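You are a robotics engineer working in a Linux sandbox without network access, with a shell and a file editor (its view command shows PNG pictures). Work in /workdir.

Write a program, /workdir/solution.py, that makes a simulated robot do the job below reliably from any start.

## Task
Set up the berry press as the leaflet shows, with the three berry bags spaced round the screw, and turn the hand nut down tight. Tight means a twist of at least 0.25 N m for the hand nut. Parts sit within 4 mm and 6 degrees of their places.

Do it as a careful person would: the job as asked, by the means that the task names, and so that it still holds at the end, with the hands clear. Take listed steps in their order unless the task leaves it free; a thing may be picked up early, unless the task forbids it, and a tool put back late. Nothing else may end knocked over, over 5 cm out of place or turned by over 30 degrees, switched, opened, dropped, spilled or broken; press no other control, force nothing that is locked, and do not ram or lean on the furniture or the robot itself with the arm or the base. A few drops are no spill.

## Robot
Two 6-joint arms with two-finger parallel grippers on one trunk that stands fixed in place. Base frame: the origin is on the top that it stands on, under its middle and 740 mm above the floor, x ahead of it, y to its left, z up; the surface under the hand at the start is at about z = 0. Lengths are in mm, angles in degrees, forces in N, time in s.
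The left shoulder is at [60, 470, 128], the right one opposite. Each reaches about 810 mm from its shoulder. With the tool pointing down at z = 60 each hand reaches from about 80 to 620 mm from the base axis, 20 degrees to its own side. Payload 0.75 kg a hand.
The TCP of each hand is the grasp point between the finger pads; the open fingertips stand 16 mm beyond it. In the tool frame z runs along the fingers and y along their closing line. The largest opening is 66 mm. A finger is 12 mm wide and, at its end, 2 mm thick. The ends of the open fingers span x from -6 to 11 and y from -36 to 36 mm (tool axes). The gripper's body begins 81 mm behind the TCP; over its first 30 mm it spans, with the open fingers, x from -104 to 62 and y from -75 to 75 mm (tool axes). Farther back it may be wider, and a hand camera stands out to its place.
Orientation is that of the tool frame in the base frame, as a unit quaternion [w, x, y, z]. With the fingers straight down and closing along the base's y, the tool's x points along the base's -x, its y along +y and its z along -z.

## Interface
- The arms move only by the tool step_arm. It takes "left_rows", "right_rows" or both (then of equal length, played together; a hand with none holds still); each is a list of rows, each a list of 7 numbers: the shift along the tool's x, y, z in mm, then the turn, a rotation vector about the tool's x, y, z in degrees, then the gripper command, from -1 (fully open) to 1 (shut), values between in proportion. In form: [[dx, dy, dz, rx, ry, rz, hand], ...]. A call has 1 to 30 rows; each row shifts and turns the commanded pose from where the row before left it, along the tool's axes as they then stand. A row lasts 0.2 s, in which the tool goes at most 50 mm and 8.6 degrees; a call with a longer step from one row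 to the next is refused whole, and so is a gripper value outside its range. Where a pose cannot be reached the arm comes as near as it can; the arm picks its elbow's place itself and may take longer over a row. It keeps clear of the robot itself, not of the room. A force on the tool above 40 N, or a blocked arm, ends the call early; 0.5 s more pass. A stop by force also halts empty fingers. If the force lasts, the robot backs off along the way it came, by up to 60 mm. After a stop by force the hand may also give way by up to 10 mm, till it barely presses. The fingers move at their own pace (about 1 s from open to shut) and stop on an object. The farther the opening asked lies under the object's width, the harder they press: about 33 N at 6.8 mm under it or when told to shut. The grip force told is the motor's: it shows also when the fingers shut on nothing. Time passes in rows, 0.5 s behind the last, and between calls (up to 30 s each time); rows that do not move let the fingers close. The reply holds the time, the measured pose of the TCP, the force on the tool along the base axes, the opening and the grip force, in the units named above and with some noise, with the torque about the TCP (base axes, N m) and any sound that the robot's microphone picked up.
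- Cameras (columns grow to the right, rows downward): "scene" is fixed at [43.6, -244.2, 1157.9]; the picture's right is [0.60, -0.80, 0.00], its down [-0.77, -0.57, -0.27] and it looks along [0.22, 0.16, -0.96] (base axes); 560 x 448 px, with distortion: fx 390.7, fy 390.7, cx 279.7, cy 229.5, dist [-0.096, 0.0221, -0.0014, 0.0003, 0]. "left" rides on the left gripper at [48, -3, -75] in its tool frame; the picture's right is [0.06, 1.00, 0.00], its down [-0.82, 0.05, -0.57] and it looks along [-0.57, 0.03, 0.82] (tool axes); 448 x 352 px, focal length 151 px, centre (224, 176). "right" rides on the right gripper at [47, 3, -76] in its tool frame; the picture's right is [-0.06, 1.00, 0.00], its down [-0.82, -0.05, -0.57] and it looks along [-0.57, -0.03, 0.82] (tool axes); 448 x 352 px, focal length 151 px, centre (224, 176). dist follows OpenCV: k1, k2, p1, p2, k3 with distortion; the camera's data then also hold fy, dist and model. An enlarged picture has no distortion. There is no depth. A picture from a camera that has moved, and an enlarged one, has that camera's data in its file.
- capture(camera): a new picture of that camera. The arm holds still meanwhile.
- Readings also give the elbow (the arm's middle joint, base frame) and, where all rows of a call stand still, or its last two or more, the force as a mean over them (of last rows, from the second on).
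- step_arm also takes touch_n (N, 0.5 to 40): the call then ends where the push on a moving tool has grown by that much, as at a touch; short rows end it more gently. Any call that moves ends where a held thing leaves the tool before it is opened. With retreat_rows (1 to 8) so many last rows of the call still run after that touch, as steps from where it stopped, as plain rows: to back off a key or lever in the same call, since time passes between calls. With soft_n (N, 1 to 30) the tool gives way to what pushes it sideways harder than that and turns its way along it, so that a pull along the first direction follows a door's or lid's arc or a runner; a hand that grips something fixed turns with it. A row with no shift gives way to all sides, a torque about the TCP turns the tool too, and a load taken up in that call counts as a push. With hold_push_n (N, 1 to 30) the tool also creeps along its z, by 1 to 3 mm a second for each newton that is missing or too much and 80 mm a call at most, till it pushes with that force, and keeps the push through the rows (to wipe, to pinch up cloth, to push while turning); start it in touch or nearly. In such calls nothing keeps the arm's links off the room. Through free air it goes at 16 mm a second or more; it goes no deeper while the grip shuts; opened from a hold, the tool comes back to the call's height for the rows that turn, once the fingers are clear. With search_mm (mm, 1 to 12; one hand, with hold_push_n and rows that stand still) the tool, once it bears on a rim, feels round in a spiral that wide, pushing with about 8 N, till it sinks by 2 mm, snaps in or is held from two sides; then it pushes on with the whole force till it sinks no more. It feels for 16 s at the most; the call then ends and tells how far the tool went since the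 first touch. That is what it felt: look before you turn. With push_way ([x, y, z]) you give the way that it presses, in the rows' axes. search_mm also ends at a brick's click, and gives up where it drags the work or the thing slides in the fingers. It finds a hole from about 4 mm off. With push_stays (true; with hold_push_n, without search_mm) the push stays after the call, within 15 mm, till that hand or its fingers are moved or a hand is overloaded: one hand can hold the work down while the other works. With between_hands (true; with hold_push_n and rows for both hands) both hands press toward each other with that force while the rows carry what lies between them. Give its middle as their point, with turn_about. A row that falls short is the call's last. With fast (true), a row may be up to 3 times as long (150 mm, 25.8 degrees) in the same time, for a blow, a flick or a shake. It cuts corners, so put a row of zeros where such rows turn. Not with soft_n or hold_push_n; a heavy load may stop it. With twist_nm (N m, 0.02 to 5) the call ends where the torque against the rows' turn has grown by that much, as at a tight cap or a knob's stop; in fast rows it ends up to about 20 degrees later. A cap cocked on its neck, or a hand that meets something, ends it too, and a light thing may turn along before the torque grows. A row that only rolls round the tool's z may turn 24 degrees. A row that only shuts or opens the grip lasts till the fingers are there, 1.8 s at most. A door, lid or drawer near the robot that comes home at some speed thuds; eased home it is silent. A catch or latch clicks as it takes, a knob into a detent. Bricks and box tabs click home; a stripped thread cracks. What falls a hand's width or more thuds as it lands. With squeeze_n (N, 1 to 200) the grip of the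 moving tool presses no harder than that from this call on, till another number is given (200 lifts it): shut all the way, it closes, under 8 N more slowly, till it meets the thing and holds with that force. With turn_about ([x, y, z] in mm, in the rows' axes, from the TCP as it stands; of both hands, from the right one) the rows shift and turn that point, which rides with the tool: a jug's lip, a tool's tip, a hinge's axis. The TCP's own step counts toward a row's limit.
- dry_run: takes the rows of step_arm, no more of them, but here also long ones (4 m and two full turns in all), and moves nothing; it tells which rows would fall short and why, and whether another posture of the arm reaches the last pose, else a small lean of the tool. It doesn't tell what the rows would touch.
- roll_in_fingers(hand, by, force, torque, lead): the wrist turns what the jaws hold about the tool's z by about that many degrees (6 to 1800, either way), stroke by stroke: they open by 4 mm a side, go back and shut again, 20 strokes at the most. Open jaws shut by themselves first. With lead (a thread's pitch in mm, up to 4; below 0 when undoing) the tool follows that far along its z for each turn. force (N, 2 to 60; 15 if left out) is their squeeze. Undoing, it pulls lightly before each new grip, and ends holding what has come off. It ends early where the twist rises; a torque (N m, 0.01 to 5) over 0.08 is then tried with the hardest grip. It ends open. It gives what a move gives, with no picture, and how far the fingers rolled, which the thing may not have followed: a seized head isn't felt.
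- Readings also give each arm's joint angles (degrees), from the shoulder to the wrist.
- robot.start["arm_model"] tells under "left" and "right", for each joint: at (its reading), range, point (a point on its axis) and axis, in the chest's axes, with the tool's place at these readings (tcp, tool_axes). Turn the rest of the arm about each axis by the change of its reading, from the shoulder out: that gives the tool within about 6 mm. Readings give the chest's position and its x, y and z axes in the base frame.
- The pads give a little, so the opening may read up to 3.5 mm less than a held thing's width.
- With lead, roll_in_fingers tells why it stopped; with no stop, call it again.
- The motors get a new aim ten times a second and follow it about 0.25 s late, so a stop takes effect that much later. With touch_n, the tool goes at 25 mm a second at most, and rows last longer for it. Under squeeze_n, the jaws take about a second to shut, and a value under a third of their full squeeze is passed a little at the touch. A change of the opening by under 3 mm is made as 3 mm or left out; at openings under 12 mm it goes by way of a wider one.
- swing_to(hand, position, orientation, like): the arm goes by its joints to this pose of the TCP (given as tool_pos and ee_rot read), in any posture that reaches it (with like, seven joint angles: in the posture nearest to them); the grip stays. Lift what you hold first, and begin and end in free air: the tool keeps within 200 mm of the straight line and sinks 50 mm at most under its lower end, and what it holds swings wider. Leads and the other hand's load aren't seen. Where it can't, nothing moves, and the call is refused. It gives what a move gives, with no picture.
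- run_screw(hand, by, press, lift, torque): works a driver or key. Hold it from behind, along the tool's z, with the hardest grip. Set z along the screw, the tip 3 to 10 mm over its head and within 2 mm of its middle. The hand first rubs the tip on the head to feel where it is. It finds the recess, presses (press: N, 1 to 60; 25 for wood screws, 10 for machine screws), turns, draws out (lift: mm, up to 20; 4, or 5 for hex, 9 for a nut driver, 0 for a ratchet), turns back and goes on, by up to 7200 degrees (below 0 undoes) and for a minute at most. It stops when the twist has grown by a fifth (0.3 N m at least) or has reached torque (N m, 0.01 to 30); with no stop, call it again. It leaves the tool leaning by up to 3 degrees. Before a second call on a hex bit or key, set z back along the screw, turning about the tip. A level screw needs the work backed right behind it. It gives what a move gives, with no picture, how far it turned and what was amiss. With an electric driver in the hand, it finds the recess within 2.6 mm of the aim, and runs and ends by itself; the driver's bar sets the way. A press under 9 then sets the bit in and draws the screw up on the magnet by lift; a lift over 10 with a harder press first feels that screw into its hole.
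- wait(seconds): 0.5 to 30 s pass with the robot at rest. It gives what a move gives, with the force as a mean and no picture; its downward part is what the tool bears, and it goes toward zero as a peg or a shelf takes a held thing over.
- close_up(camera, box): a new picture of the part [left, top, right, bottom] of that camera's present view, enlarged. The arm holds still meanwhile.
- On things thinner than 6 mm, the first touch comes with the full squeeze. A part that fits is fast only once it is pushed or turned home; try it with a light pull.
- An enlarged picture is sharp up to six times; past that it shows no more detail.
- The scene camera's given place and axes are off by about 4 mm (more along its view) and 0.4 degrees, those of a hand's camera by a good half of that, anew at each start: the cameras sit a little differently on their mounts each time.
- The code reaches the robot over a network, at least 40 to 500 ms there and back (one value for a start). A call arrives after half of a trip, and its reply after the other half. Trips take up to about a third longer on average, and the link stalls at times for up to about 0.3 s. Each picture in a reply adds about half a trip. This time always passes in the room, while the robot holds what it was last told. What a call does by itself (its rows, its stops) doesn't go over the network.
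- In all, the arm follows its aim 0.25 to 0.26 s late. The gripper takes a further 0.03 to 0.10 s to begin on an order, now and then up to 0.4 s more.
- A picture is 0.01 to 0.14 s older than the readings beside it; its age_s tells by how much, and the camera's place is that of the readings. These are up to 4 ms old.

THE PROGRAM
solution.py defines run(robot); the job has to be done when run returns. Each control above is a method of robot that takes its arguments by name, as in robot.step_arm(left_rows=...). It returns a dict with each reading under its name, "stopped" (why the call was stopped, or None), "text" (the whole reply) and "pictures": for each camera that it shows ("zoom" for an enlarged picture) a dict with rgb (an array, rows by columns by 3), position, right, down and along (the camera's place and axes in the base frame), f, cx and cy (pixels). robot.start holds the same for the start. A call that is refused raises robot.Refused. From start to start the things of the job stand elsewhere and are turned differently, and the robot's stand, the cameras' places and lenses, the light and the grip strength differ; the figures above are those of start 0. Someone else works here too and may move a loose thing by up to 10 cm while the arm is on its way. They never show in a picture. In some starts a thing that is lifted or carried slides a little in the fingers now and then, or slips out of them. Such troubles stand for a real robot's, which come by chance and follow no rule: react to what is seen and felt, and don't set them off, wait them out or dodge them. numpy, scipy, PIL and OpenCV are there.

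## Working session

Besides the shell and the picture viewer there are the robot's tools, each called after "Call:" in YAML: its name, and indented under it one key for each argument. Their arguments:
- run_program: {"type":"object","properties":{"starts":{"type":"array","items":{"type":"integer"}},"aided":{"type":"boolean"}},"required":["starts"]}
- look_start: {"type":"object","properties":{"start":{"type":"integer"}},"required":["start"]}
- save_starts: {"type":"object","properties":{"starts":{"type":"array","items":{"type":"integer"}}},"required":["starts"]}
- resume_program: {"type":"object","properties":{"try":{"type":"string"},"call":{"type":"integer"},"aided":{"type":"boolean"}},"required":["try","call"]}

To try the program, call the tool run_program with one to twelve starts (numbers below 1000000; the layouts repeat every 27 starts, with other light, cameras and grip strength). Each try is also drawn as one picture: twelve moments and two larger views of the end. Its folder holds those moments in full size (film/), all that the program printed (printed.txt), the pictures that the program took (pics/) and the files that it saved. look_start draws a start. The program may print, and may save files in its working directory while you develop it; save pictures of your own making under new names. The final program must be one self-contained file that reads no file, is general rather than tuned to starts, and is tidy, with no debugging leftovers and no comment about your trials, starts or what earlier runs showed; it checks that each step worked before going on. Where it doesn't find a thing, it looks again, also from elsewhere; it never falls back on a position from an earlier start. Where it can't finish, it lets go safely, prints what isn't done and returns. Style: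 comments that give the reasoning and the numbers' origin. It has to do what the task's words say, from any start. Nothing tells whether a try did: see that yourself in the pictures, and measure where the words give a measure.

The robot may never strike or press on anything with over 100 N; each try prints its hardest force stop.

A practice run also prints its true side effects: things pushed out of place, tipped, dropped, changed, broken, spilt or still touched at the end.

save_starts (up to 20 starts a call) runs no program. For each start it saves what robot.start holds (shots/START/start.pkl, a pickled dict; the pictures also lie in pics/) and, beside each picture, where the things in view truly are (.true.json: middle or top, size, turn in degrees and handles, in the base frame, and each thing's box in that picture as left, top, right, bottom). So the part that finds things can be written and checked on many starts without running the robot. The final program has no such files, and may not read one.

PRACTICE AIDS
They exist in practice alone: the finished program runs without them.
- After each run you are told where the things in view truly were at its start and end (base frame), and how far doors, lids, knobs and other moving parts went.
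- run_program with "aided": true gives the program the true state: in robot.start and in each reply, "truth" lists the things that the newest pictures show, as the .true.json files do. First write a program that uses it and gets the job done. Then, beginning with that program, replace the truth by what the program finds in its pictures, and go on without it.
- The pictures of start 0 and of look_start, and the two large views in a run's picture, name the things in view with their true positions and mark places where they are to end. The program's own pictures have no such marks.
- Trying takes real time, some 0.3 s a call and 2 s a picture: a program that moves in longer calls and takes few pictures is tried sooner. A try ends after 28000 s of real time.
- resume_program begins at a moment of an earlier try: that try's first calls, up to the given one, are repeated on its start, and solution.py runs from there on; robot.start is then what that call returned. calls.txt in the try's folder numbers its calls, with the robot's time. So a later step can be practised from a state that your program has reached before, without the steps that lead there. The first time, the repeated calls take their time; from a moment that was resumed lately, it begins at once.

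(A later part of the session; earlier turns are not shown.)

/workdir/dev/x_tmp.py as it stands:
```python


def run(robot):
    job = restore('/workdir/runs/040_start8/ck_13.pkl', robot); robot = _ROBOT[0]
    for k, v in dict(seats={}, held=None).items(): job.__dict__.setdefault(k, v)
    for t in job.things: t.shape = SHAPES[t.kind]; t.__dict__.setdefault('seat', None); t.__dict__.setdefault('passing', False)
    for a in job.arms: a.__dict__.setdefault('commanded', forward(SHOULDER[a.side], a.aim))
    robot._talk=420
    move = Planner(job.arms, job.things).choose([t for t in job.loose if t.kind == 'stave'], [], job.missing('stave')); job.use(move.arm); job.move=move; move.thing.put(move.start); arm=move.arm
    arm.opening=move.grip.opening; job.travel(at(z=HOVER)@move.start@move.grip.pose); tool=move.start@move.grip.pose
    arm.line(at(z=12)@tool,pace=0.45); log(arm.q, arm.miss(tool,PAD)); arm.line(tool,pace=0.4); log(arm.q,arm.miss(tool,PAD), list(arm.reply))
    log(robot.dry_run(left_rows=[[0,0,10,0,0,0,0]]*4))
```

```bash
cd /workdir; cat src/c_vision.py; cat dev/trailer.py dev/x_none.py dev/mk.sh dev/lg.py dev/mis.py
```

```text
# ---------------------------------------------------------------- seeing

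def camera_pose(picture):
    pose = at(*picture['position'])
    left, _, right = np.linalg.svd(np.c_[picture['right'], picture['down'], picture['along']])
    pose[:3, :3] = left @ right
    return pose


def zoom_box(picture, pixel, half_width):
    """The box of the picture's own proportions round a pixel, within the sharp sixfold zoom."""
    size = np.array(picture['rgb'].shape[1::-1])
    half = np.clip(half_width / size[0], 1 / 12, 1 / 2) * size
    pixel = np.clip(pixel, half, size - half)
    return [int(round(value)) for value in (*(pixel - half), *(pixel + half))]


def edge_field(image, width):
    """Edge directions as (cos, sin) of twice their normal's angle, so that either contrast counts
    alike and an edge of a few grey levels nearly as much as a strong one. It is spread by `width`
    pixels, and what is the same all round (the wood's grain) is taken off."""
    gx, gy = (cv2.Sobel(image, -1, *order) / 8 for order in ((1, 0), (0, 1)))
    field = np.dstack([(gx * gx - gy * gy).sum(2), 2 * (gx * gy).sum(2)])
    field /= (gx * gx + gy * gy).sum(2)[..., None] + 3.0 ** 2
    return cv2.GaussianBlur(field, (0, 0), width) - cv2.blur(field, (int(width * 12) | 1,) * 2)


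class View:
    """An undistorted picture, its camera's pose, and the fingers that stand in it."""

    def __init__(self, picture, pose, fingers=()):
        self.rgb, self.f, self.pose, self.fingers = picture['rgb'], picture['f'], pose, fingers
        self.centre = np.array([picture['cx'], picture['cy']]) - 0.5    # in array indices
        self.size = np.array(self.rgb.shape[1::-1])

    def smooth(self):
        return cv2.GaussianBlur(self.rgb.astype(np.float32), (0, 0), 0.8)

    def local(self, points):
        return (points - self.pose[:3, 3]) @ self.pose[:3, :3]

    def project(self, points):
        local = self.local(points)
        return local[..., :2] / local[..., 2:].clip(min=1) * self.f + self.centre

    def sample(self, image, points):
        """The values of a picture of this view at rows of points."""
        return cv2.remap(image, np.float32(self.project(points)), None, cv2.INTER_LINEAR)

    def ray(self, pixel):
        return self.pose[:3, :3] @ np.r_[(pixel - self.centre) / self.f, 1]

    def shows(self, points, own=(), others=()):
        """Which points are in the picture and not hidden. A part's own solids are shrunk, so that
        its surface counts as seen; others are swollen, so that their edges aren't taken for its."""
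        pixels, eye = self.project(points), self.pose[:3, 3]
        seen = (pixels > 3).all(1) & (pixels < self.size - 4).all(1) & (self.local(points)[:, 2] > 15)
        for solids, swell in ((self.fingers, 1.5), (own, -0.5), (others, 0.8)):
            for solid in solids if seen.any() else ():
                rays, middle = unit(points[seen] - eye), solid.middle - eye
                if len(rays) and middle @ middle - (rays @ middle).max() ** 2 < (solid.radius + 2) ** 2:
                    seen[seen] = ~solid.hides(points[seen], eye, swell)
        return seen

    def outline(self, shape, pose, others=()):
        """A part's visible edge points, their pixels, and the edges' normals in the picture."""
        edges = shape.outline(carry(inv(pose), self.pose[:3, 3]))
        points, along = carry(pose, edges[:, :3]), edges[:, 3:] @ pose[:3, :3].T
        seen = self.shows(points, [solid.moved(pose) for solid in shape.solids], others)
        seen &= norm(np.cross(along, unit(points - self.pose[:3, 3])), axis=1) > 0.25   # not end on
        pixels = self.project(points[seen])
        along = unit(self.project(points[seen] + 0.01 * along[seen]) - pixels)
        return points[seen], pixels, along[:, ::-1] * [1, -1]


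def nearest_edges(image, pixels, normals, reach):
    """How far along each normal the likeliest edge lies, and its step in grey levels per pixel."""
    steps = np.arange(-np.ceil(reach) - 1, np.ceil(reach) + 1.1, 0.5)
    sideways = (normals[:, ::-1] * [1, -1])[:, None, None] * np.arange(-2, 3)[:, None]
    grid = (pixels[:, None, None] + normals[:, None, None] * steps[:, None, None] + sideways).astype(np.float32)
    profile = cv2.remap(image, grid.reshape(len(pixels), -1, 2), None, cv2.INTER_CUBIC, borderMode=cv2.BORDER_REPLICATE)
    profile = profile.reshape(len(pixels), len(steps), 5, 3).mean(2)
    slope = norm(profile[:, 2:] - profile[:, :-2], axis=2)
    before, here, after, steps = slope[:, :-2], slope[:, 1:-1], slope[:, 2:], steps[2:-2]
    merit = (here >= after) * (here > before) * np.sqrt(here) * np.exp(-(steps / reach) ** 2)
    best = np.arange(len(pixels)), merit.argmax(1)
    fraction = (before - after)[best] / np.minimum((before - 2 * here + after)[best], -1e-9)
    return steps[best[1]] + 0.25 * fraction.clip(-1, 1), here[best] * (merit[best] > 0)


FAINT = 2.4     # grey levels per pixel: about what the table's grain and the cameras' noise give


def fit(shape, pose, views, spread, reaches=(4, 2.5, 1.5, 1), others=(), frame=None):
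    """Moves a part till its edges lie on those in the pictures.

    `spread` tells how far it may be off in each of the six freedoms, along the axes of `frame`
    (the base's axes at the part, if left out); `reaches` how many mm to search in each round.
    Returns the pose, the share of visible edge points that were met, and their number."""
    frame = at(*pose[:3, 3]) if frame is None else frame
    rest, step, stiffness = inv(frame) @ pose, np.zeros(6), 1 / np.array(spread, float) ** 2
    views = [(view, view.smooth()) for view in views if len(view.outline(shape, pose, others)[0]) > 5]
    met = np.zeros(0)
    for reach in reaches:
        marks = []
        for view, image in views:
            points, pixels, normals = view.outline(shape, pose, others)
            if len(points):
                scale = view.f / np.median(view.local(points)[:, 2])       # pixels per mm
                span = max(reach * scale, 2.0)
                offset, slope = nearest_edges(image, pixels, normals, span)
                marks.append((view, carry(inv(pose), points), pixels + normals * offset[:, None], normals,
                              slope / (slope + 3 * FAINT) * (slope > FAINT), span, scale))
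        for _ in range(4):
            matrix, vector, met = np.diag(stiffness), step * stiffness, np.zeros(0)
            for view, points, targets, normals, trust, span, scale in marks:
                points = carry(pose, points)
                local = view.local(points)
                miss = ((view.project(points) - targets) * normals).sum(1)
                pull = np.c_[normals, -(normals * local[:, :2]).sum(1) / local[:, 2]] * view.f / local[:, 2:]
                pull = pull @ view.pose[:3, :3].T @ frame[:3, :3]
                slopes = np.c_[pull, np.cross(carry(inv(frame), points) - step[:3], pull) * DEG]
                weight = trust / (1 + (3.5 * miss / span) ** 2) ** 2
                matrix = matrix + slopes.T @ (slopes * weight[:, None])
                vector = vector + slopes.T @ (weight * miss)
                met = np.r_[met, (abs(miss) < max(1.0, 0.5 * scale)) & (trust > 0)]
            step = step - np.linalg.solve(matrix, vector)
            pose = frame @ from_step(step) @ rest
    return pose, met.sum() / (len(met) + 5), len(met)


def slide(shape, poses, view, reach, others=()):
    """Swings each of several guesses about the camera, by up to `reach` mm, to where its outline
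    matches the picture best. Returns them with the best match first."""
    eye, found = view.pose[:3, 3], []
    span = int(reach * view.f / max(view.local(poses[0][:3, 3])[2], 60)) + 1
    field = np.pad(edge_field(view.smooth(), max(1.5, span / 40)), ((span, span), (span, span), (0, 0)))
    for pose in poses:
        _, pixels, normals = view.outline(shape, pose, others)
        if len(pixels):
            match = np.zeros((2 * span + 1,) * 2, np.float32)
            for (u, v), (a, b) in zip(pixels.round().astype(int), normals):
                match += field[v:v + 2 * span + 1, u:u + 2 * span + 1] @ np.float32([a * a - b * b, 2 * a * b])
            shift = np.array(np.unravel_index(match.argmax(), match.shape))[::-1] - span
            swing = np.cross(unit(view.ray(pixels.mean(0))), unit(view.ray(pixels.mean(0) + shift))) / DEG
            found.append((match.max() / (len(pixels) + 10), at(*eye) @ from_step(np.r_[0, 0, 0, swing]) @ at(*-eye) @ pose))
    return [pose for _, pose in sorted(found, key=lambda pair: -pair[0])]


def redness(rgb):
    """Near 1 on the red enamel, near 0 on wood: wood has green well above blue and near its red."""
    red, green, blue = np.moveaxis(rgb.astype(np.float32) + 4, -1, 0)
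    return np.clip((np.log(red / green) - 1.0 * np.log(green / blue).clip(min=0) - 0.3) / 0.3, 0, 1)


def pinkness(rgb):
    """Near 1 on the bags: they have far more red than green, but about as much blue."""
    red, green, blue = np.moveaxis(np.log(rgb + 4.0), -1, 0)
    return (np.clip((0.2 - green + blue) / 0.15, 0, 1) * np.clip((red - green - 0.12) / 0.1, 0, 1)
            * np.clip((0.95 - red + blue) / 0.2, 0, 1))


def greyness(rgb):
    """Near 1 on bright steel and paper, under a warm or a cold light."""
    red, green, blue = np.moveaxis(np.log(rgb + 4.0), -1, 0)
    return (np.clip((0.6 - abs(red - blue)) / 0.2, 0, 1) * np.clip((0.25 - red + green) / 0.1, 0, 1)
            * np.clip((green - 4.1) / 0.3, 0, 1))


def turn_to_lugs(pose, views, others, span):
    """Turns the hoop, by up to `span`, to where its lugs shine: they have more blue than what lies beside them."""
    yaws = np.arange(-span, span + 0.1, 0.5)
    points = np.array([carry(pose @ rz(yaw), box((-94, -88, -81, 81, 88, 94), (-7, 0, 7), (HOOP_TOP,))) for yaw in yaws])
    shine = 10 - abs(yaws) / span       # where no lug shows, it stays as it is
    for view in views:
        seen = view.shows(points.reshape(-1, 3), others=others).reshape(-1, 6, 3).all(2)
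        blue = view.sample(view.smooth()[..., 2], points).reshape(-1, 6, 3)
        shine += (seen * (blue[..., 1] - blue[..., ::2].max(2) - 10).clip(0, 60)).sum(1)
    return pose @ rz(yaws[np.convolve(shine, np.ones(7), 'same').argmax()])


def match(kind, guess, views, spread, others, frame):
    """Fits a part from a guess that is within a few mm. Returns how sure that is, and the pose."""
    shape = SHAPES[kind]
    if kind == 'hoop':
        guess = turn_to_lugs(guess, views, others, 15)
    pose, share, count = fit(shape, guess, views, spread, (5, 3, 2, 1.2, 0.8), others, frame)
    if kind == 'bag':       # too lumpy for its outline to be met closely
        points, colours = carry(pose, np.vstack([ring(17, z, 12) for z in (10, 25, 40)])), np.zeros((0, 3))
        for view in views:
            u, v = view.project(points[view.shows(points, others=others)]).round().astype(int).T
            colours = np.vstack([colours, view.rgb[v, u]])
        share = (share + pinkness(colours).sum() / (len(colours) + 2)) / 2
    return share * min(1, count / 20), pose


def locate(thing, view, others, reach=14):
    """Where a thing at rest is, if within `reach` of where it was taken to be, and how sure that is."""
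    eye, spread = view.pose[:3, 3], [4, 4, 2.5] + ([0.4, 0.4, 5] if lean(thing.pose) < 5 else [3, 3, 5])
    guesses = [thing.pose]
    for swung in slide(thing.shape, guesses, view, reach, others):
        ray = carry(swung, thing.shape.middle) - eye
        guesses.append(at(*eye + ray * (thing.middle[2] - eye[2]) / ray[2] - thing.middle) @ thing.pose)
    return max((match(thing.kind, guess, [view], spread, others, at(*carry(guess, thing.shape.middle))) for guess in guesses),
               key=lambda pair: pair[0])


def locate_held(thing, view, pad):
    """Where a thing in the fingers is, and how sure that is. The jaws fix only its place along their
    closing line: it may have slid in the plane between them, and swung about that line through `pad`."""
    # A bag's lumps tell nothing of a swing, and little else; the hoop may droop from its narrow wall.
    lumpy = thing.kind == 'bag'
    spread = [3, 0.7, 3, 3 if thing.kind == 'hoop' else 1, 1 if lumpy else 4, 1]
    field, found = edge_field(view.smooth(), 2.5), []
    shifts = box(range(-12, 13, 2), (0,), range(-8, 19, 2)) @ pad[:3, :3].T
    for swing in (0,) if lumpy else range(-32, 33, 4):
        pose = pad @ ry(swing) @ inv(pad) @ thing.pose
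        points, _, normals = view.outline(thing.shape, pose)
        if len(points):
            a, b = normals.T
            merit = (view.sample(field, points + shifts[:, None]) * np.c_[a * a - b * b, 2 * a * b]).sum((1, 2))
            found.append((merit.max() / (len(points) + 10), at(*shifts[merit.argmax()]) @ pose))
    guesses = [thing.pose] + [pose for _, pose in sorted(found, key=lambda pair: -pair[0])[:3]]
    fits = [match(thing.kind, guess, [view], spread, (), pad) for guess in guesses]
    best = max(fits, key=lambda pair: pair[0])
    return best if best[0] > fits[0][0] + (0.06 if lumpy else 0.015) else fits[0]


# ---- development only
import pickle, time, os, sys
np.set_printoptions(precision=2, suppress=True, linewidth=200)
_ROBOT = [None]; _KEPT = []; _T0 = time.time()
class _Counting:
    def __init__(s, robot, calls=0): s._r = robot; s.calls = calls; s.t = 0; s.truth = robot.start.get('truth'); s.start = robot.start; s.Refused = robot.Refused
    def __getattr__(s, name):
        if name.startswith('_'): raise AttributeError(name)
        f = getattr(s._r, name)
        def g(**kw):
            r = f(**kw); s.calls += 1; s.t = r.get('time_s', s.t)
            if getattr(s, '_talk', 0): log('TEXT', name, r['text'][:s._talk])
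            if r.get('truth'): s.truth = r['truth']
            for k in r:
                if 'sound' in k or 'hear' in k or 'micro' in k: log('SOUND', k, r[k])
            return r
        return g
def log(*a):
    r = _ROBOT[0]; print('[%d %.0f %.0f]' % ((r.calls, r.t, time.time() - _T0) if r else (0, 0, 0)), *a, flush=True, file=open('log.txt', 'a') if r else sys.stdout)
def view_data(v):
    return dict(jpg=cv2.imencode('.png', v.rgb)[1], **{k: x for k, x in v.__dict__.items() if k not in ('rgb', 'fingers')})
def data_view(d):
    v = View.__new__(View); v.__dict__.update(d); v.rgb = cv2.imdecode(d['jpg'], 1); del v.jpg
    v.fingers = [s.moved(v.tool) for s in finger_solids(v.gap)] if 'tool' in d else []
    return v
def keep(tag, view, *extra):
    if _ROBOT[0] is None: return
    with open('kept.pkl', 'ab') as f: pickle.dump((tag, _ROBOT[0].calls, view_data(view) if isinstance(view, View) else view, extra), f)
def kept(run):
    out = []
    with open(run + '/kept.pkl', 'rb') as f:
        while True:
            try: t, c, v, e = pickle.load(f)
            except EOFError: return out
            out.append((t, c, data_view(v) if isinstance(v, dict) and 'jpg' in v else v, e))
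def overlay(view, items, sc=1, others=()):
    im = cv2.resize(view.rgb, None, fx=sc, fy=sc, interpolation=cv2.INTER_CUBIC)
    for shape, pose in items:
        for p in view.outline(shape, pose, others)[1]:
            cv2.circle(im, tuple(int(x) for x in np.round((p + 0.5) * sc * 16 - 8)), 12 if sc < 2 else 16, (0, 255, 0), -1, cv2.LINE_AA, 4)
    return im
def sheet(ims, cols, name='/workdir/m1.png'):
    h = max(i.shape[0] for i in ims); w = max(i.shape[1] for i in ims); M = np.zeros((h * ((len(ims) + cols - 1) // cols), w * cols, 3), np.uint8)
    for k, i in enumerate(ims): M[k // cols * h:k // cols * h + i.shape[0], k % cols * w:k % cols * w + i.shape[1]] = i
    cv2.imwrite(name, M[..., ::-1])
def label(im, text):
    im = np.ascontiguousarray(im); cv2.putText(im, text, (3, 13), 0, 0.45, (0, 0, 0), 3); cv2.putText(im, text, (3, 13), 0, 0.45, (255, 255, 0), 1); return im
class _P(pickle.Pickler):
    def persistent_id(s, o): return 'robot' if isinstance(o, _Counting) else None
class _U(pickle.Unpickler):
    def persistent_load(s, i): return _ROBOT[0]
    def find_class(s, m, n): return globals()[n] if n in globals() and (m in ('<run_path>', 'lib', '__main__')) else super().find_class(m, n)
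def checkpoint(name, state):
    r = _ROBOT[0]
    if r is None: return
    import types; m = sys.modules[__name__] = types.ModuleType(__name__); m.__dict__.update(globals())
    with open('ck_%s.pkl' % name, 'wb') as f: _P(f).dump((r.calls, r.t, r.truth, state))
    log('CHECKPOINT', name, r.calls)
def restore(path, robot=None):
    if robot is not None: _ROBOT[0] = _Counting(robot)
    with open(path, 'rb') as f: calls, t, truth, state = _U(f).load()
    if robot is not None: _ROBOT[0].calls, _ROBOT[0].t, _ROBOT[0].truth = calls, t, truth
    return state
def true_miss(kind, pose):
    r = _ROBOT[0]; m = carry(pose, SHAPES[kind].middle)
    ts = [t for t in (r.truth or []) if kind in t['name']] if r else []
    if not ts: return ''
    t = min(ts, key=lambda t: norm(m - t['centre'])); return 'T%s%s' % ((t['centre'] - m).round().astype(int), ' tilt %d/%.0f' % (t['tilt'], lean(pose)) if t['tilt'] > 1 or lean(pose) > 1.5 else '')
#!/bin/bash
# mk.sh RUN CK 'code' : builds a solution that resumes from a checkpoint
cd /workdir
cat > dev/x_tmp.py <<EOF


def run(robot):
    job = restore('/workdir/runs/$1/ck_$2.pkl', robot); robot = _ROBOT[0]
    for k, v in dict(seats={}, held=None).items(): job.__dict__.setdefault(k, v)
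    for t in job.things: t.shape = SHAPES[t.kind]; t.__dict__.setdefault('seat', None); t.__dict__.setdefault('passing', False)
    for a in job.arms: a.__dict__.setdefault('commanded', forward(SHOULDER[a.side], a.aim))
    $3
EOF
./build.sh dev/x_tmp.py; grep "CHECKPOINT $2" runs/$1/log.txt
import sys,re,glob
f=glob.glob('/workdir/runs/%s*/log.txt'%sys.argv[1])[0]; out=''; n=0
for l in open(f):
    h,t=l.split('] ',1); t=re.sub(r'(\d\.\d)\d(?=[ \]])',r'\1',t.strip()) if 'miss' in t or 'entry' in t or 'seated' in t else t.strip()
    t=re.sub(r'\s+',' ',t).replace('[ ','[').replace(' ]',']')
    if t.startswith('miss'): n+=1; last=t; continue
    if n: out+=' %dx%s'%(n,last[4:]); n=0
    out+=('\n'+h+'] ' if not l.split('] ',1)[1].startswith(' ') and 'CHECK' not in t else ' | ')+t
print(out)
import sys,subprocess,re
for r in sys.argv[1:]:
    L=subprocess.run(['python3','/workdir/dev/lg.py',r],capture_output=True,text=True).stdout.split('\n'); print('==',r); n=0; last=-1
    for i,l in enumerate(L):
        if 'MISHAP' in l or 'GAVE' in l:
            n+=1
            if n>int(5): break
            if 'no ' in l and 'is found' in l and n>2: continue
            for j in (i-1,i):
                if j>last: print(re.sub(r'things leaflet.*','things',L[j])[:1300]); last=j
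```

```bash
cd /workdir; cat src/b_shapes.py
```

```text
# ---------------------------------------------------------------- shapes

class Solid:
    """A convex body, given by its corners. It blocks sight lines and paths."""

    def __init__(self, corners, planes=None):
        self.corners = np.asarray(corners, float)
        if planes is None:
            planes = ConvexHull(self.corners).equations
            planes = planes[np.unique(planes.round(4) + 0.0, axis=0, return_index=True)[1]]
        self.planes = planes
        self.middle = (self.corners.min(0) + self.corners.max(0)) / 2
        self.radius = norm(self.corners - self.middle, axis=1).max()

    def moved(self, pose):
        return Solid(carry(pose, self.corners), self.planes @ inv(pose))

    def distance(self, points):
        """Exact over a face, a little short near an edge, negative inside."""
        return (points @ self.planes[:, :3].T + self.planes[:, 3]).max(-1)

    def hides(self, points, eye, swell):
        """Which sight lines pass through the body when it is swollen by so many mm."""
        start = points @ self.planes[:, :3].T + self.planes[:, 3] - swell
        slope = (eye - points) @ self.planes[:, :3].T
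        cut = -start / np.where(abs(slope) < 1e-9, 1e-9, slope)
        enter = np.where(slope <= -1e-9, cut, 0).max(1).clip(min=0)
        return enter < np.where(slope > -1e-9, cut, 1).min(1).clip(max=1)


def box(xs, ys, zs):
    return np.array(list(itertools.product(xs, ys, zs)), float)


def ring(radius, z, count):
    angles = np.arange(count) * 2 * np.pi / count
    return np.c_[radius * np.cos(angles), radius * np.sin(angles), np.full(count, float(z))]


class Shape:
    """A part as convex solids, with points along the edges that a camera can see."""

    def __init__(self, step=5.0):
        self.step = step
        self.solids = []
        self.edges = np.zeros((0, 6))       # point and direction
        self.flanks = np.zeros((0, 4))      # radius, z and normal of turned surfaces
        self.tints = np.zeros((0, 5))       # point, colour and how much that colour counts there

    @property
    def middle(self):
        corners = np.vstack([solid.corners for solid in self.solids])
        return (corners.min(0) + corners.max(0)) / 2

    @property
    def radius(self):
        return norm(np.vstack([solid.corners for solid in self.solids]) - self.middle, axis=1).max()

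    def tint(self, points, colour, weight):
        self.tints = np.vstack([self.tints, [[*point, colour, weight / len(points)] for point in points]])
        return self

    def line(self, a, b):
        a, b = np.asarray(a, float), np.asarray(b, float)
        count = int(np.clip(round(norm(b - a) / self.step), 1, 14))
        points = a + (b - a) * ((np.arange(count) + 0.5) / count)[:, None]
        self.edges = np.vstack([self.edges, np.c_[points, np.tile(unit(b - a), (count, 1))]])
        return self

    def loop(self, corners):
        for a, b in zip(corners, np.roll(corners, -1, axis=0)):
            self.line(a, b)
        return self

    def circle(self, radius, z):
        points = ring(radius, z, int(np.clip(2 * np.pi * radius / self.step, 16, 48)))
        self.edges = np.vstack([self.edges, np.c_[points, np.cross([0, 0, 1 / radius], points)]])
        return self

    def block(self, corners, edges=True):
        solid = Solid(corners)
        self.solids.append(solid)
        on_face = abs(solid.corners @ solid.planes[:, :3].T + solid.planes[:, 3]) < 1e-3
        for i, j in itertools.combinations(range(len(corners) if edges else 0), 2):
            if (on_face[i] & on_face[j]).sum() >= 2:
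                self.line(solid.corners[i], solid.corners[j])
        return self

    def turned(self, profile, outline=True):
        """A convex body of revolution about z, from (radius, z) pairs going up."""
        self.block(np.vstack([ring(r * 1.005, z, 20) for r, z in profile]), edges=False)
        for a, b in zip(np.array(profile[:-1], float), np.array(profile[1:], float)):
            count = int(norm(b - a) / self.step) if outline else 0
            normal = unit(np.array([b[1] - a[1], a[0] - b[0]]))
            for k in range(count):
                self.flanks = np.vstack([self.flanks, np.r_[a + (b - a) * (k + 0.5) / count, normal]])
        return self

    def outline(self, eye):
        """The edges, and the points where sight lines from eye graze turned surfaces."""
        r, z, out, up = self.flanks.T
        cosine = (r - up * (eye[2] - z) / out) / (norm(eye[:2]) + 1e-9)
        parts = [self.edges]
        for side in (-1, 1):
            angle = bearing(eye) * DEG + side * np.arccos(cosine.clip(-1, 1))
            points = np.c_[r * np.cos(angle), r * np.sin(angle), z]
            normals = np.c_[out * np.cos(angle), out * np.sin(angle), up]
            parts.append(np.c_[points, unit(np.cross(normals, points - eye))][abs(cosine) < 1])
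        return np.vstack(parts)


# The parts' sizes were measured in enlarged pictures from calibrated hand cameras.
# Each part's origin is in the middle of its foot; the pan's x points along its spout.
PAN_TOP, SOCKET_FLOOR, SOCKET_RADIUS, SCREW_TOP = 46.1, 30.0, 67.13, 170.0
PLATE_TOP, BAG_TOP, STAVE_SHOULDER, STAVE_TOP, HOOP_TOP, RAM_TOP = 2.5, 50.0, 90.0, 108.0, 16.0, 56.0
PINK, GREY = 3, 4       # the colours' layers in a survey


def pan_shape():
    shape = Shape(6).turned([(104, 0), (104, 42)], outline=False).turned([(82, 30), (82, PAN_TOP)], outline=False)
    shape.turned([(7.6, PAN_TOP), (7.6, SCREW_TOP)]).block(box((100, 124), (-11, 11), (20, 42)), edges=False)
    shape.circle(104, 42).circle(98.9, 42).circle(82.05, PAN_TOP).circle(6.1, SCREW_TOP)
    for k in range(10):
        shape.loop(carry(rz(36 * k), box((59.9, 74.36), (-16.75, 16.75), (PAN_TOP,))[[0, 1, 3, 2]]))
    return shape


def plate_shape():
    shape = Shape(4).turned([(57, 0), (57, PLATE_TOP)]).turned([(12.5, PLATE_TOP), (12.5, 19.5)])
    shape.circle(57, PLATE_TOP).circle(12.5, PLATE_TOP).circle(12.5, 19.5).circle(8.65, 19.5)
    return shape.tint(ring(40, PLATE_TOP, 12), GREY, 0.3).tint(ring(68, 0, 12), GREY, -0.3)


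def bag_shape():
    shape = Shape(3).turned([(14.5, 0), (18.5, 3), (21.2, 8), (21.8, 25), (20.6, 42), (17.5, 47), (12.6, BAG_TOP)])
    for z in (15, 33):
        shape.tint(ring(16, z, 10), PINK, 1).tint(ring(38, z, 12), PINK, -0.5)
    return shape.circle(12.6, BAG_TOP - 0.5)


def stave_shape():
    """x runs through the thickness. The foot has a chamfer of 2 mm, the tenon a taper."""
    shape = Shape(4).block(box((-7, 7), (-16.5, 16.5), (2, STAVE_SHOULDER)))
    return shape.block(np.vstack([box((-3, 3), (-11, 11), (STAVE_SHOULDER, 102)), box((-1.2, 1.2), (-7, 7), (STAVE_TOP,))]))


def hoop_shape():
    """x runs through the lugs. Only the top face is seen well, as the sides mirror the table."""
    shape = Shape(4).circle(76.2, HOOP_TOP).circle(72.9, HOOP_TOP)
    wall = np.vstack([carry(rz(side * 9), box((72.5, 76.7), (0,), (0, HOOP_TOP))) for side in (-1, 1)])
    for k in range(20):
        shape.block(carry(rz(18 * k), wall), edges=False)
    for turn in (rz(0), rz(180)):
        lug = carry(turn, box((76, 97.8), (-3, 3), (0, HOOP_TOP)))
        shape.block(lug, edges=False).line(lug[1], lug[5]).line(lug[5], lug[7]).line(lug[7], lug[3])
    return shape


def ram_shape():
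    shape = Shape(4).turned([(56.2, 0), (56.2, 16)]).turned([(19, 16), (19, RAM_TOP)])
    return shape.circle(56.2, 0).circle(56.2, 16).circle(19, 16).circle(19, RAM_TOP).circle(8.9, RAM_TOP)


def nut_shape():
    shape = Shape(3).turned([(16, 0), (16, 23.8)]).circle(16, 0).circle(16, 23.8).circle(8.2, 23.8)
    for k in range(4):
        shape.block(carry(rz(90 * k), box((15, 28.4), (-5.4, 5.4), (9.3, 22.5))))
    return shape


def rack_shape():
    shape = Shape(8).block(box((-54, 54), (-100, 100), (0, 23.8)))
    for x, y in itertools.product((-26, 26), range(-76, 77, 38)):
        shape.loop(box((x - 17.4, x + 17.4), (y - 7.9, y + 7.9), (23.8,))[[0, 1, 3, 2]])
    return shape


def leaflet_shape():
    """An A3 sheet that leans back by 30 degrees on a stand; the origin is under its front edge."""
    shape = Shape(8).block(np.vstack([box((0, 190), (-210, 210), (0,)), box((148,), (-210, 210), (257,))]), edges=False)
    shape.line((0, -210, 0), (0, 210, 0)).line((0, -210, 0), (74, -210, 128)).line((0, 210, 0), (74, 210, 128))
    across = np.linspace(-200, 200, 12)
    return shape.tint(box((9,), across, (15,)), GREY, 1).tint(box((-12,), across, (0,)), GREY, -1) \
                .tint(box((9, 19), (-200, 200), (15,)), GREY, 0.5).tint(box((9, 19), (-222, 222), (15,)), GREY, -0.5)


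SHAPES = {'pan': pan_shape(), 'plate': plate_shape(), 'bag': bag_shape(), 'stave': stave_shape(), 'hoop': hoop_shape(),
          'ram': ram_shape(), 'nut': nut_shape(), 'rack': rack_shape(), 'leaflet': leaflet_shape()}


class Thing:
    """A part or an obstacle at a known place."""

    def __init__(self, kind, pose):
        self.kind, self.shape = kind, SHAPES[kind]
        self.seat, self.passing = None, False
        self.put(pose)

    def put(self, pose):
        self.pose, self.middle = pose, carry(pose, self.shape.middle)
        self.solids = [solid.moved(pose) for solid in self.shape.solids]


# The gripper in the tool frame, measured in pictures from the other hand. A row of FINGER
# is a cross-section: z, lowest and highest x, inner and outer face beyond half the opening.
FINGER = np.array([[16, -3.5, 9.5, 0, 2.5], [0, -9.5, 12.5, 1.5, 9], [-20, -16, 16, 4, 17],
                   [-45, -25, 26, 7, 26], [-81, -29, 30, 9, 29]])
GRIPPER_BODY = np.array(
    [[0, y, -98, 25] for y in range(-60, 61, 20)]                           # the fingers' rail
    + [[-24, 0, -98, 20], [51, 0, -86, 16], [36, 0, -108, 20]]              # its middle, the camera
    + [[-88, 0, -122, 38], [-106, 0, -112, 20], [-52, 0, -122, 28]]         # the bracket
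    + [[0, 0, z, 40] for z in (-135, -170, -200)], float)                   # motor and wrist


def finger_points(gap, side, levels, across):
    low, high, inner, outer = (np.interp(-levels, -FINGER[:, 0], FINGER[:, k]) for k in range(1, 5))
    return np.vstack([np.c_[low + (high - low) * share, side * (gap / 2 + face), levels]
                      for share in np.linspace(0, 1, across) for face in (inner, outer)])


def finger_solids(gap):
    return [Solid(finger_points(gap, side, FINGER[:, 0], 2)) for side in (-1, 1)]


def gripper_balls(gap):
    """The gripper as balls (x, y, z, radius); the slim fingers as points on their faces."""
    levels = np.array([16, 11, 5, -2, -10, -19, -29, -40, -52, -66, -80.0])
    points = np.vstack([finger_points(gap, side, levels, 4) for side in (-1, 1)])
    return np.vstack([np.c_[points, np.zeros(len(points))], GRIPPER_BODY])
```

```bash
cd /workdir; ls runs | tail -20; grep -h "TEXT" runs/041*/log.txt | tail -5 | cut -c1-1500; cat dev/x_dry.py; tail -5 runs/042*/log.txt | cut -c1-600
```

```text
031_start1
032_start1
033_start1
034_start1
035_start1
036_start1
037_start1
038_start1
039_start1
039_start3
039_start4
039_start7
040_start11
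040_start12
040_start13
040_start18
040_start2
040_start8
041_start8
042_start8
[427 769 584] TEXT step_arm time_s: 768.6
[428 770 585] TEXT step_arm time_s: 770.2
[429 771 586] TEXT step_arm time_s: 771.4
[430 771 586] TEXT dry_run left hand would fall short: row 1, 2, 3, 4 (row 1: the arm would meet the robot's body; short by 10.0 mm and 0.0 degrees; no clear posture reaches the last pose from here)


def run(robot):
    robot = _ROBOT[0] = _Counting(robot)
    arms = [Arm(robot, s) for s in ('left', 'right')]
    for a in arms: a.synchronise(); a.follow([PARKED])
    rng = np.random.default_rng(0); out = []
    for arm in arms:
        sp = Space(arm, [], 30); n = 0
        while n < 350:
            p = rng.uniform([-80, -100, 5], [400, 660, 200]) * [1, 1 if arm.side == 'left' else -1, 1]
            pose = at(*p) @ rz(rng.uniform(0, 360)) @ ry(180 - rng.choice([0, 10, 20, 30, -10, -20, -30, 45, 60, 75, 90, -45, -60, -75]))
            q = inverse(arm.shoulder, pose)
            if not allowed(q): continue
            c = sp.clearance(q, 70)
            if c < 0 or (c > 45 and q[2] < 140) or c >= p[2] - 17: continue
            try: path = sp.route(arm.q, q)
            except Trouble: continue
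            dense = []
            for a, b in zip([arm.q] + path, path):
                k = int(abs(b - a).max() / 14) + 1; dense += [a + (b - a) * (i + 1) / k for i in range(k)]
            if len(dense) > 30: continue
            poses = [arm.commanded] + [forward(arm.shoulder, x) for x in dense]
            rows = [[round(float(v), 2) for v in to_step(inv(a) @ b)] + [0.1] for a, b in zip(poses, poses[1:])]
            try: text = robot.dry_run(**{arm.side + '_rows': rows})['text']
            except robot.Refused as e: text = 'REFUSED %s' % e
            out.append((arm.side, q, c, len(rows), text)); n += 1
    pickle.dump(out, open('dry.pkl', 'wb'))tail: cannot open 'runs/042*/log.txt' for reading: No such file or directory
```

```bash
cd /workdir; ls runs/041_start8; grep -n "reach\|short\|body" runs/041_start8/log.txt runs/041_start8/printed.txt runs/041_start8/calls.txt | cut -c1-700 | head; cat dev/x_tmp.py
```

```text
calls.txt
film
film.png
log.txt
pics
printed.txt
solution.py
runs/041_start8/log.txt:35:left hand out of reach, approached as far as the arm can: row 2 (row 2: the arm would meet the robot's body; s
runs/041_start8/log.txt:36:[429 771 586] [ -7.4  -45.99 150.78  -0.19  74.73  79.13] [-1.12  0.24 15.03] ['stopped', 'text', 'time_s', 'left_tool_pos', 'left_ee_rot', 'left_wrist_force', 'left_wrist_torque', 'left_finger_gap', 'left_finger_force', 'left_joint angles', 'left_elbow', 'left hand out of reach, approached as far as the arm can', 'right_tool_pos', 'right_ee_rot', 'right_wrist_force', 'right_wrist_torque', 'right_finger_gap', 'right_finger_force', 'right_joint angles', 'right_elbow', "left joints allow a turn about the tool's z of", 'chest position', 'chest axes', 'truth', 'pictures']
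runs/041_start8/log.txt:37:[430 771 586] TEXT dry_run left hand would fall short: row 1, 2, 3, 4 (row 1: the arm would meet the robot's body; short by 10.0 mm and 0.0 degrees; no clear posture reaches the last pose from here)
runs/041_start8/log.txt:38:[430 771 586] {'stopped': None, 'text': "left hand would fall short: row 1, 2, 3, 4 (row 1: the arm would meet the robot's body; short by 10.0 mm and 0.0 degrees; no clear posture reaches the last pose from here)", 'left hand would fall short': "row 1, 2, 3, 4 (row 1: the arm would meet the robot's body; short by 10.0 mm and 0.0 degrees; no clear posture reaches the last pose from here)", 'truth': [{'name': 'press pan', 'centre': [283.0, 46.0, 85.0], 'size': [208.0, 228.0, 170.0], 'yaw': -91.0, 'tilt': 0, 'foot_top_z': [0.0, 170.0]}, {'name': 'drain plate', 'centre': [294.0, 45.0, 56.0], 'size': [114.0, 111.0, 20.0], 'yaw': 178.0, 'tilt': 0, 'foot_top_z': [46.0, 66


def run(robot):
    job = restore('/workdir/runs/040_start8/ck_13.pkl', robot); robot = _ROBOT[0]
    for k, v in dict(seats={}, held=None).items(): job.__dict__.setdefault(k, v)
    for t in job.things: t.shape = SHAPES[t.kind]; t.__dict__.setdefault('seat', None); t.__dict__.setdefault('passing', False)
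    for a in job.arms: a.__dict__.setdefault('commanded', forward(SHOULDER[a.side], a.aim))
    robot._talk=420
    move = Planner(job.arms, job.things).choose([t for t in job.loose if t.kind == 'stave'], [], job.missing('stave')); job.use(move.arm); job.move=move; move.thing.put(move.start); arm=move.arm
    arm.opening=move.grip.opening; job.travel(at(z=HOVER)@move.start@move.grip.pose); tool=move.start@move.grip.pose
    arm.line(at(z=12)@tool,pace=0.45); log(arm.q, arm.miss(tool,PAD)); arm.line(tool,pace=0.4); log(arm.q,arm.miss(tool,PAD), list(arm.reply))
    log(robot.dry_run(left_rows=[[0,0,10,0,0,0,0]]*4))
```

```bash
cd /workdir; head -c 1200 runs/040_start11/calls.txt; echo; grep -l "reach" runs/0[34]*/calls.txt; python3 dev/lg.py 040_start11 | cut -c1-700 | sed -n '20,32p'
```

```text
1 0.8 s swing_to
2 3.4 s step_arm
3 4.2 s swing_to
4 7.6 s step_arm
5 10.3 s step_arm
6 10.3 s close_up
7 12.6 s step_arm
8 12.7 s close_up
9 16.7 s step_arm
10 16.8 s close_up
11 19.5 s step_arm
12 19.6 s close_up
13 22.0 s step_arm
14 22.1 s close_up
15 26.9 s step_arm
16 27.0 s close_up
17 31.1 s step_arm
18 31.1 s close_up
19 34.1 s step_arm
20 34.2 s close_up
21 36.5 s step_arm
22 36.6 s close_up
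23 39.4 s step_arm
24 39.5 s close_up
25 42.1 s step_arm
26 42.1 s close_up
27 45.3 s step_arm
28 45.4 s close_up
29 51.0 s step_arm
30 53.6 s step_arm
31 53.7 s close_up
32 55.8 s step_arm
33 55.9 s close_up
34 60.7 s step_arm
35 60.8 s close_up
36 63.3 s step_arm
37 63.3 s close_up
38 66.3 s step_arm
39 66.3 s close_up
40 68.9 s step_arm
41 69.0 s close_up
42 72.4 s step_arm
43 72.5 s close_up
44 77.3 s step_arm
45 77.3 s close_up
46 80.4 s step_arm
47 80.5 s close_up
48 83.6 s step_arm
49 83.7 s close_up
50 85.9 s step_arm
51 86.0 s close_up
52 89.3 s step_arm
53 89.4 s close_up
54 96.3 s step_arm
55 100.7 s step_arm
56 100.8 s close_up
57 100.9 s close_up
58 101.0 s close_up
59 104.1 s step_arm
60 104.2 s close_up
61 104.3 s close_up
62 104.4 s close_up
63 106.4 s step_arm
64 106.
[47 80 67] cal right [81.38 14.04 74.4 -39.71 82.08 -81.11] share 0.88 [-0.4 0.13 0.02 -0.03 0.08 0.02]
[49 84 70] cal right [25.69 14.62 74.11 36.38 78.51 -154.5] share 0.90 [-0.3 0.28 0.35 0.08 0.02 -0.02]
[51 86 73] cal right [44.72 -21.77 119.52 19.54 34.13 -155.17] share 0.90 [0.1 -0.12 -0.12 -0.04 0.05 0.02]
[53 89 75] cal right [75.56 -25.32 124.36 -34.22 31.16 -162.17] share 0.89 [0.19 -0.03 0.23 -0.11 -0.01 0.01]
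[53 89 76] rms [0.12 0.12 0.19 0.08 0.1 0.03] [0.18 0.52 0.02 -2.01 1.03 2.1 1.15 -0.58 0.11 0.02 0.13 0.1 2.77 1.13 -0.42 -0.21 -0.46 0.53 0.03 -0.32 -2.38 1.63 -0.89 0.65 -0.75 0.28 0.13 0.04
   0.01  -2.77  -1.13  -1.24  -0.16   0.12 -12.91   2.7   -2.29] [336.16 -3.93 0. 0. 0. 179.72] | found stave 0.18 0.67 [488.4 94.68 55.33] lean 0 | found stave 0.13 0.69 [113.61 304.94 7.2] lean 90
[152 168 208] survey 19 of 19 [[488.0, 95.0, 55.0], [114.0, 305.0, 7.0]] | found stave 0.12 0.75 [113.85 304.76 6.89] lean 91
[164 217 267] survey 19 of 19 [[114.0, 305.0, 7.0]]
[164 217 268] things leaflet [631. 99. 128.] rack [368. 266. 12.] plate [482. -466. 10.] ram [534. -224. 30.] hoop [135. -285. 7.] nut [346. -175. 12.] bag [254. 139. 25.] bag [264. 343. 25.] bag [125. 71. 25.] stave [481. 282. 56.] stave [493. 6. 55.] stave [487. 347. 56.] stave [151. 165. 55.] stave [482. 240. 56.] stave [168. 239. 54.] stave [247. 417. 56.] stave [203. 145. 56.] stave [488. 95. 55.] stave [114. 305. 7.] | CHECKPOINT 00 164
[164 217 268] MOVE plate [482. -466. 10.] right ([0.0, 0.0, 14.0], 0, 35) 0 13.0 False | found 0.93 [-0.15 0.49 0.25 0.09 -0.13 0.02] T[6 4 0] 1x [-0.1 -0.6 -0.2] | gap 24.2 32.4 [0.15 -0.03 -1.22] | in hand 0.88 [-0.01 0.92 -1.52 -0.05 -0.07 0.03] T[4 4 0] | in hand 0.87 [-0. 0. -0.07 -0.01 0.02 0.01] T[4 4 0] | pan 0.84 39 [-0.71 -0.08 -0.24] 3x [0.3 -0.1 7.1] | entry [-0.1 0.5 -8.5] | seated [0.1 0.8 1.1] | found 0.94 [0.91 0.35 0.74 -0.04 -0.18 0.02] T[4 3 0] | CHECKPOINT 01 185
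[185 281 319] MOVE bag [125. 71. 25.] right ([0, 0, 31], 0, 20) 1 2.3 False | found 0.87 [-0.6 -3.21 -0.19 0.07 0.13 -0.] T[4 3 1] 1x [-0.7 -0.0 -2.1] | gap 42.2 4.1 [-0.82 -0.25 -3.94] | in hand 0.87 [-1.85 0.85 -4.79 0.14 0.03 -0.05] T[4 4 -1] | in hand 0.87 [-0.01 -0. 0. 0.18 0.03 -0.07] T[5 4 -1] | pan 0.83 117 [-0.17 -0.4 -0.] 2x [0.0 0.9 -0.2] | seated [0.3 1.8 0.1] | found 0.81 [1.14 -2.61 1.71 -0.33 0.22 -0.05] T[4 4 -1] | CHECKPOINT 02 202
[202 306 341] MOVE bag [264. 343. 25.] left ([0, 0, 31], 0, 20) 2 2.5 False | found 0.85 [0.1 -0.29 -1.24 0.07 0.12 0.1] T[-1 3 1] 1x [0.7 -1.1 1.5] | gap 0.0 6.5 [-0.38 0.24 -0.46]
[208 321 352] MISHAP the fingers shut to 0 mm on the bag | found leaflet 1.03 0.67 [635.92 99.52 128.57] lean 0 | found stave 0.11 0.70 [247.43 417. 56.16] lean 0 | found stave 0.14 0.69 [482.39 239.2 55.82] lean 0 | found stave 0.12 0.76 [114. 304.66 8.2] lean 89
```

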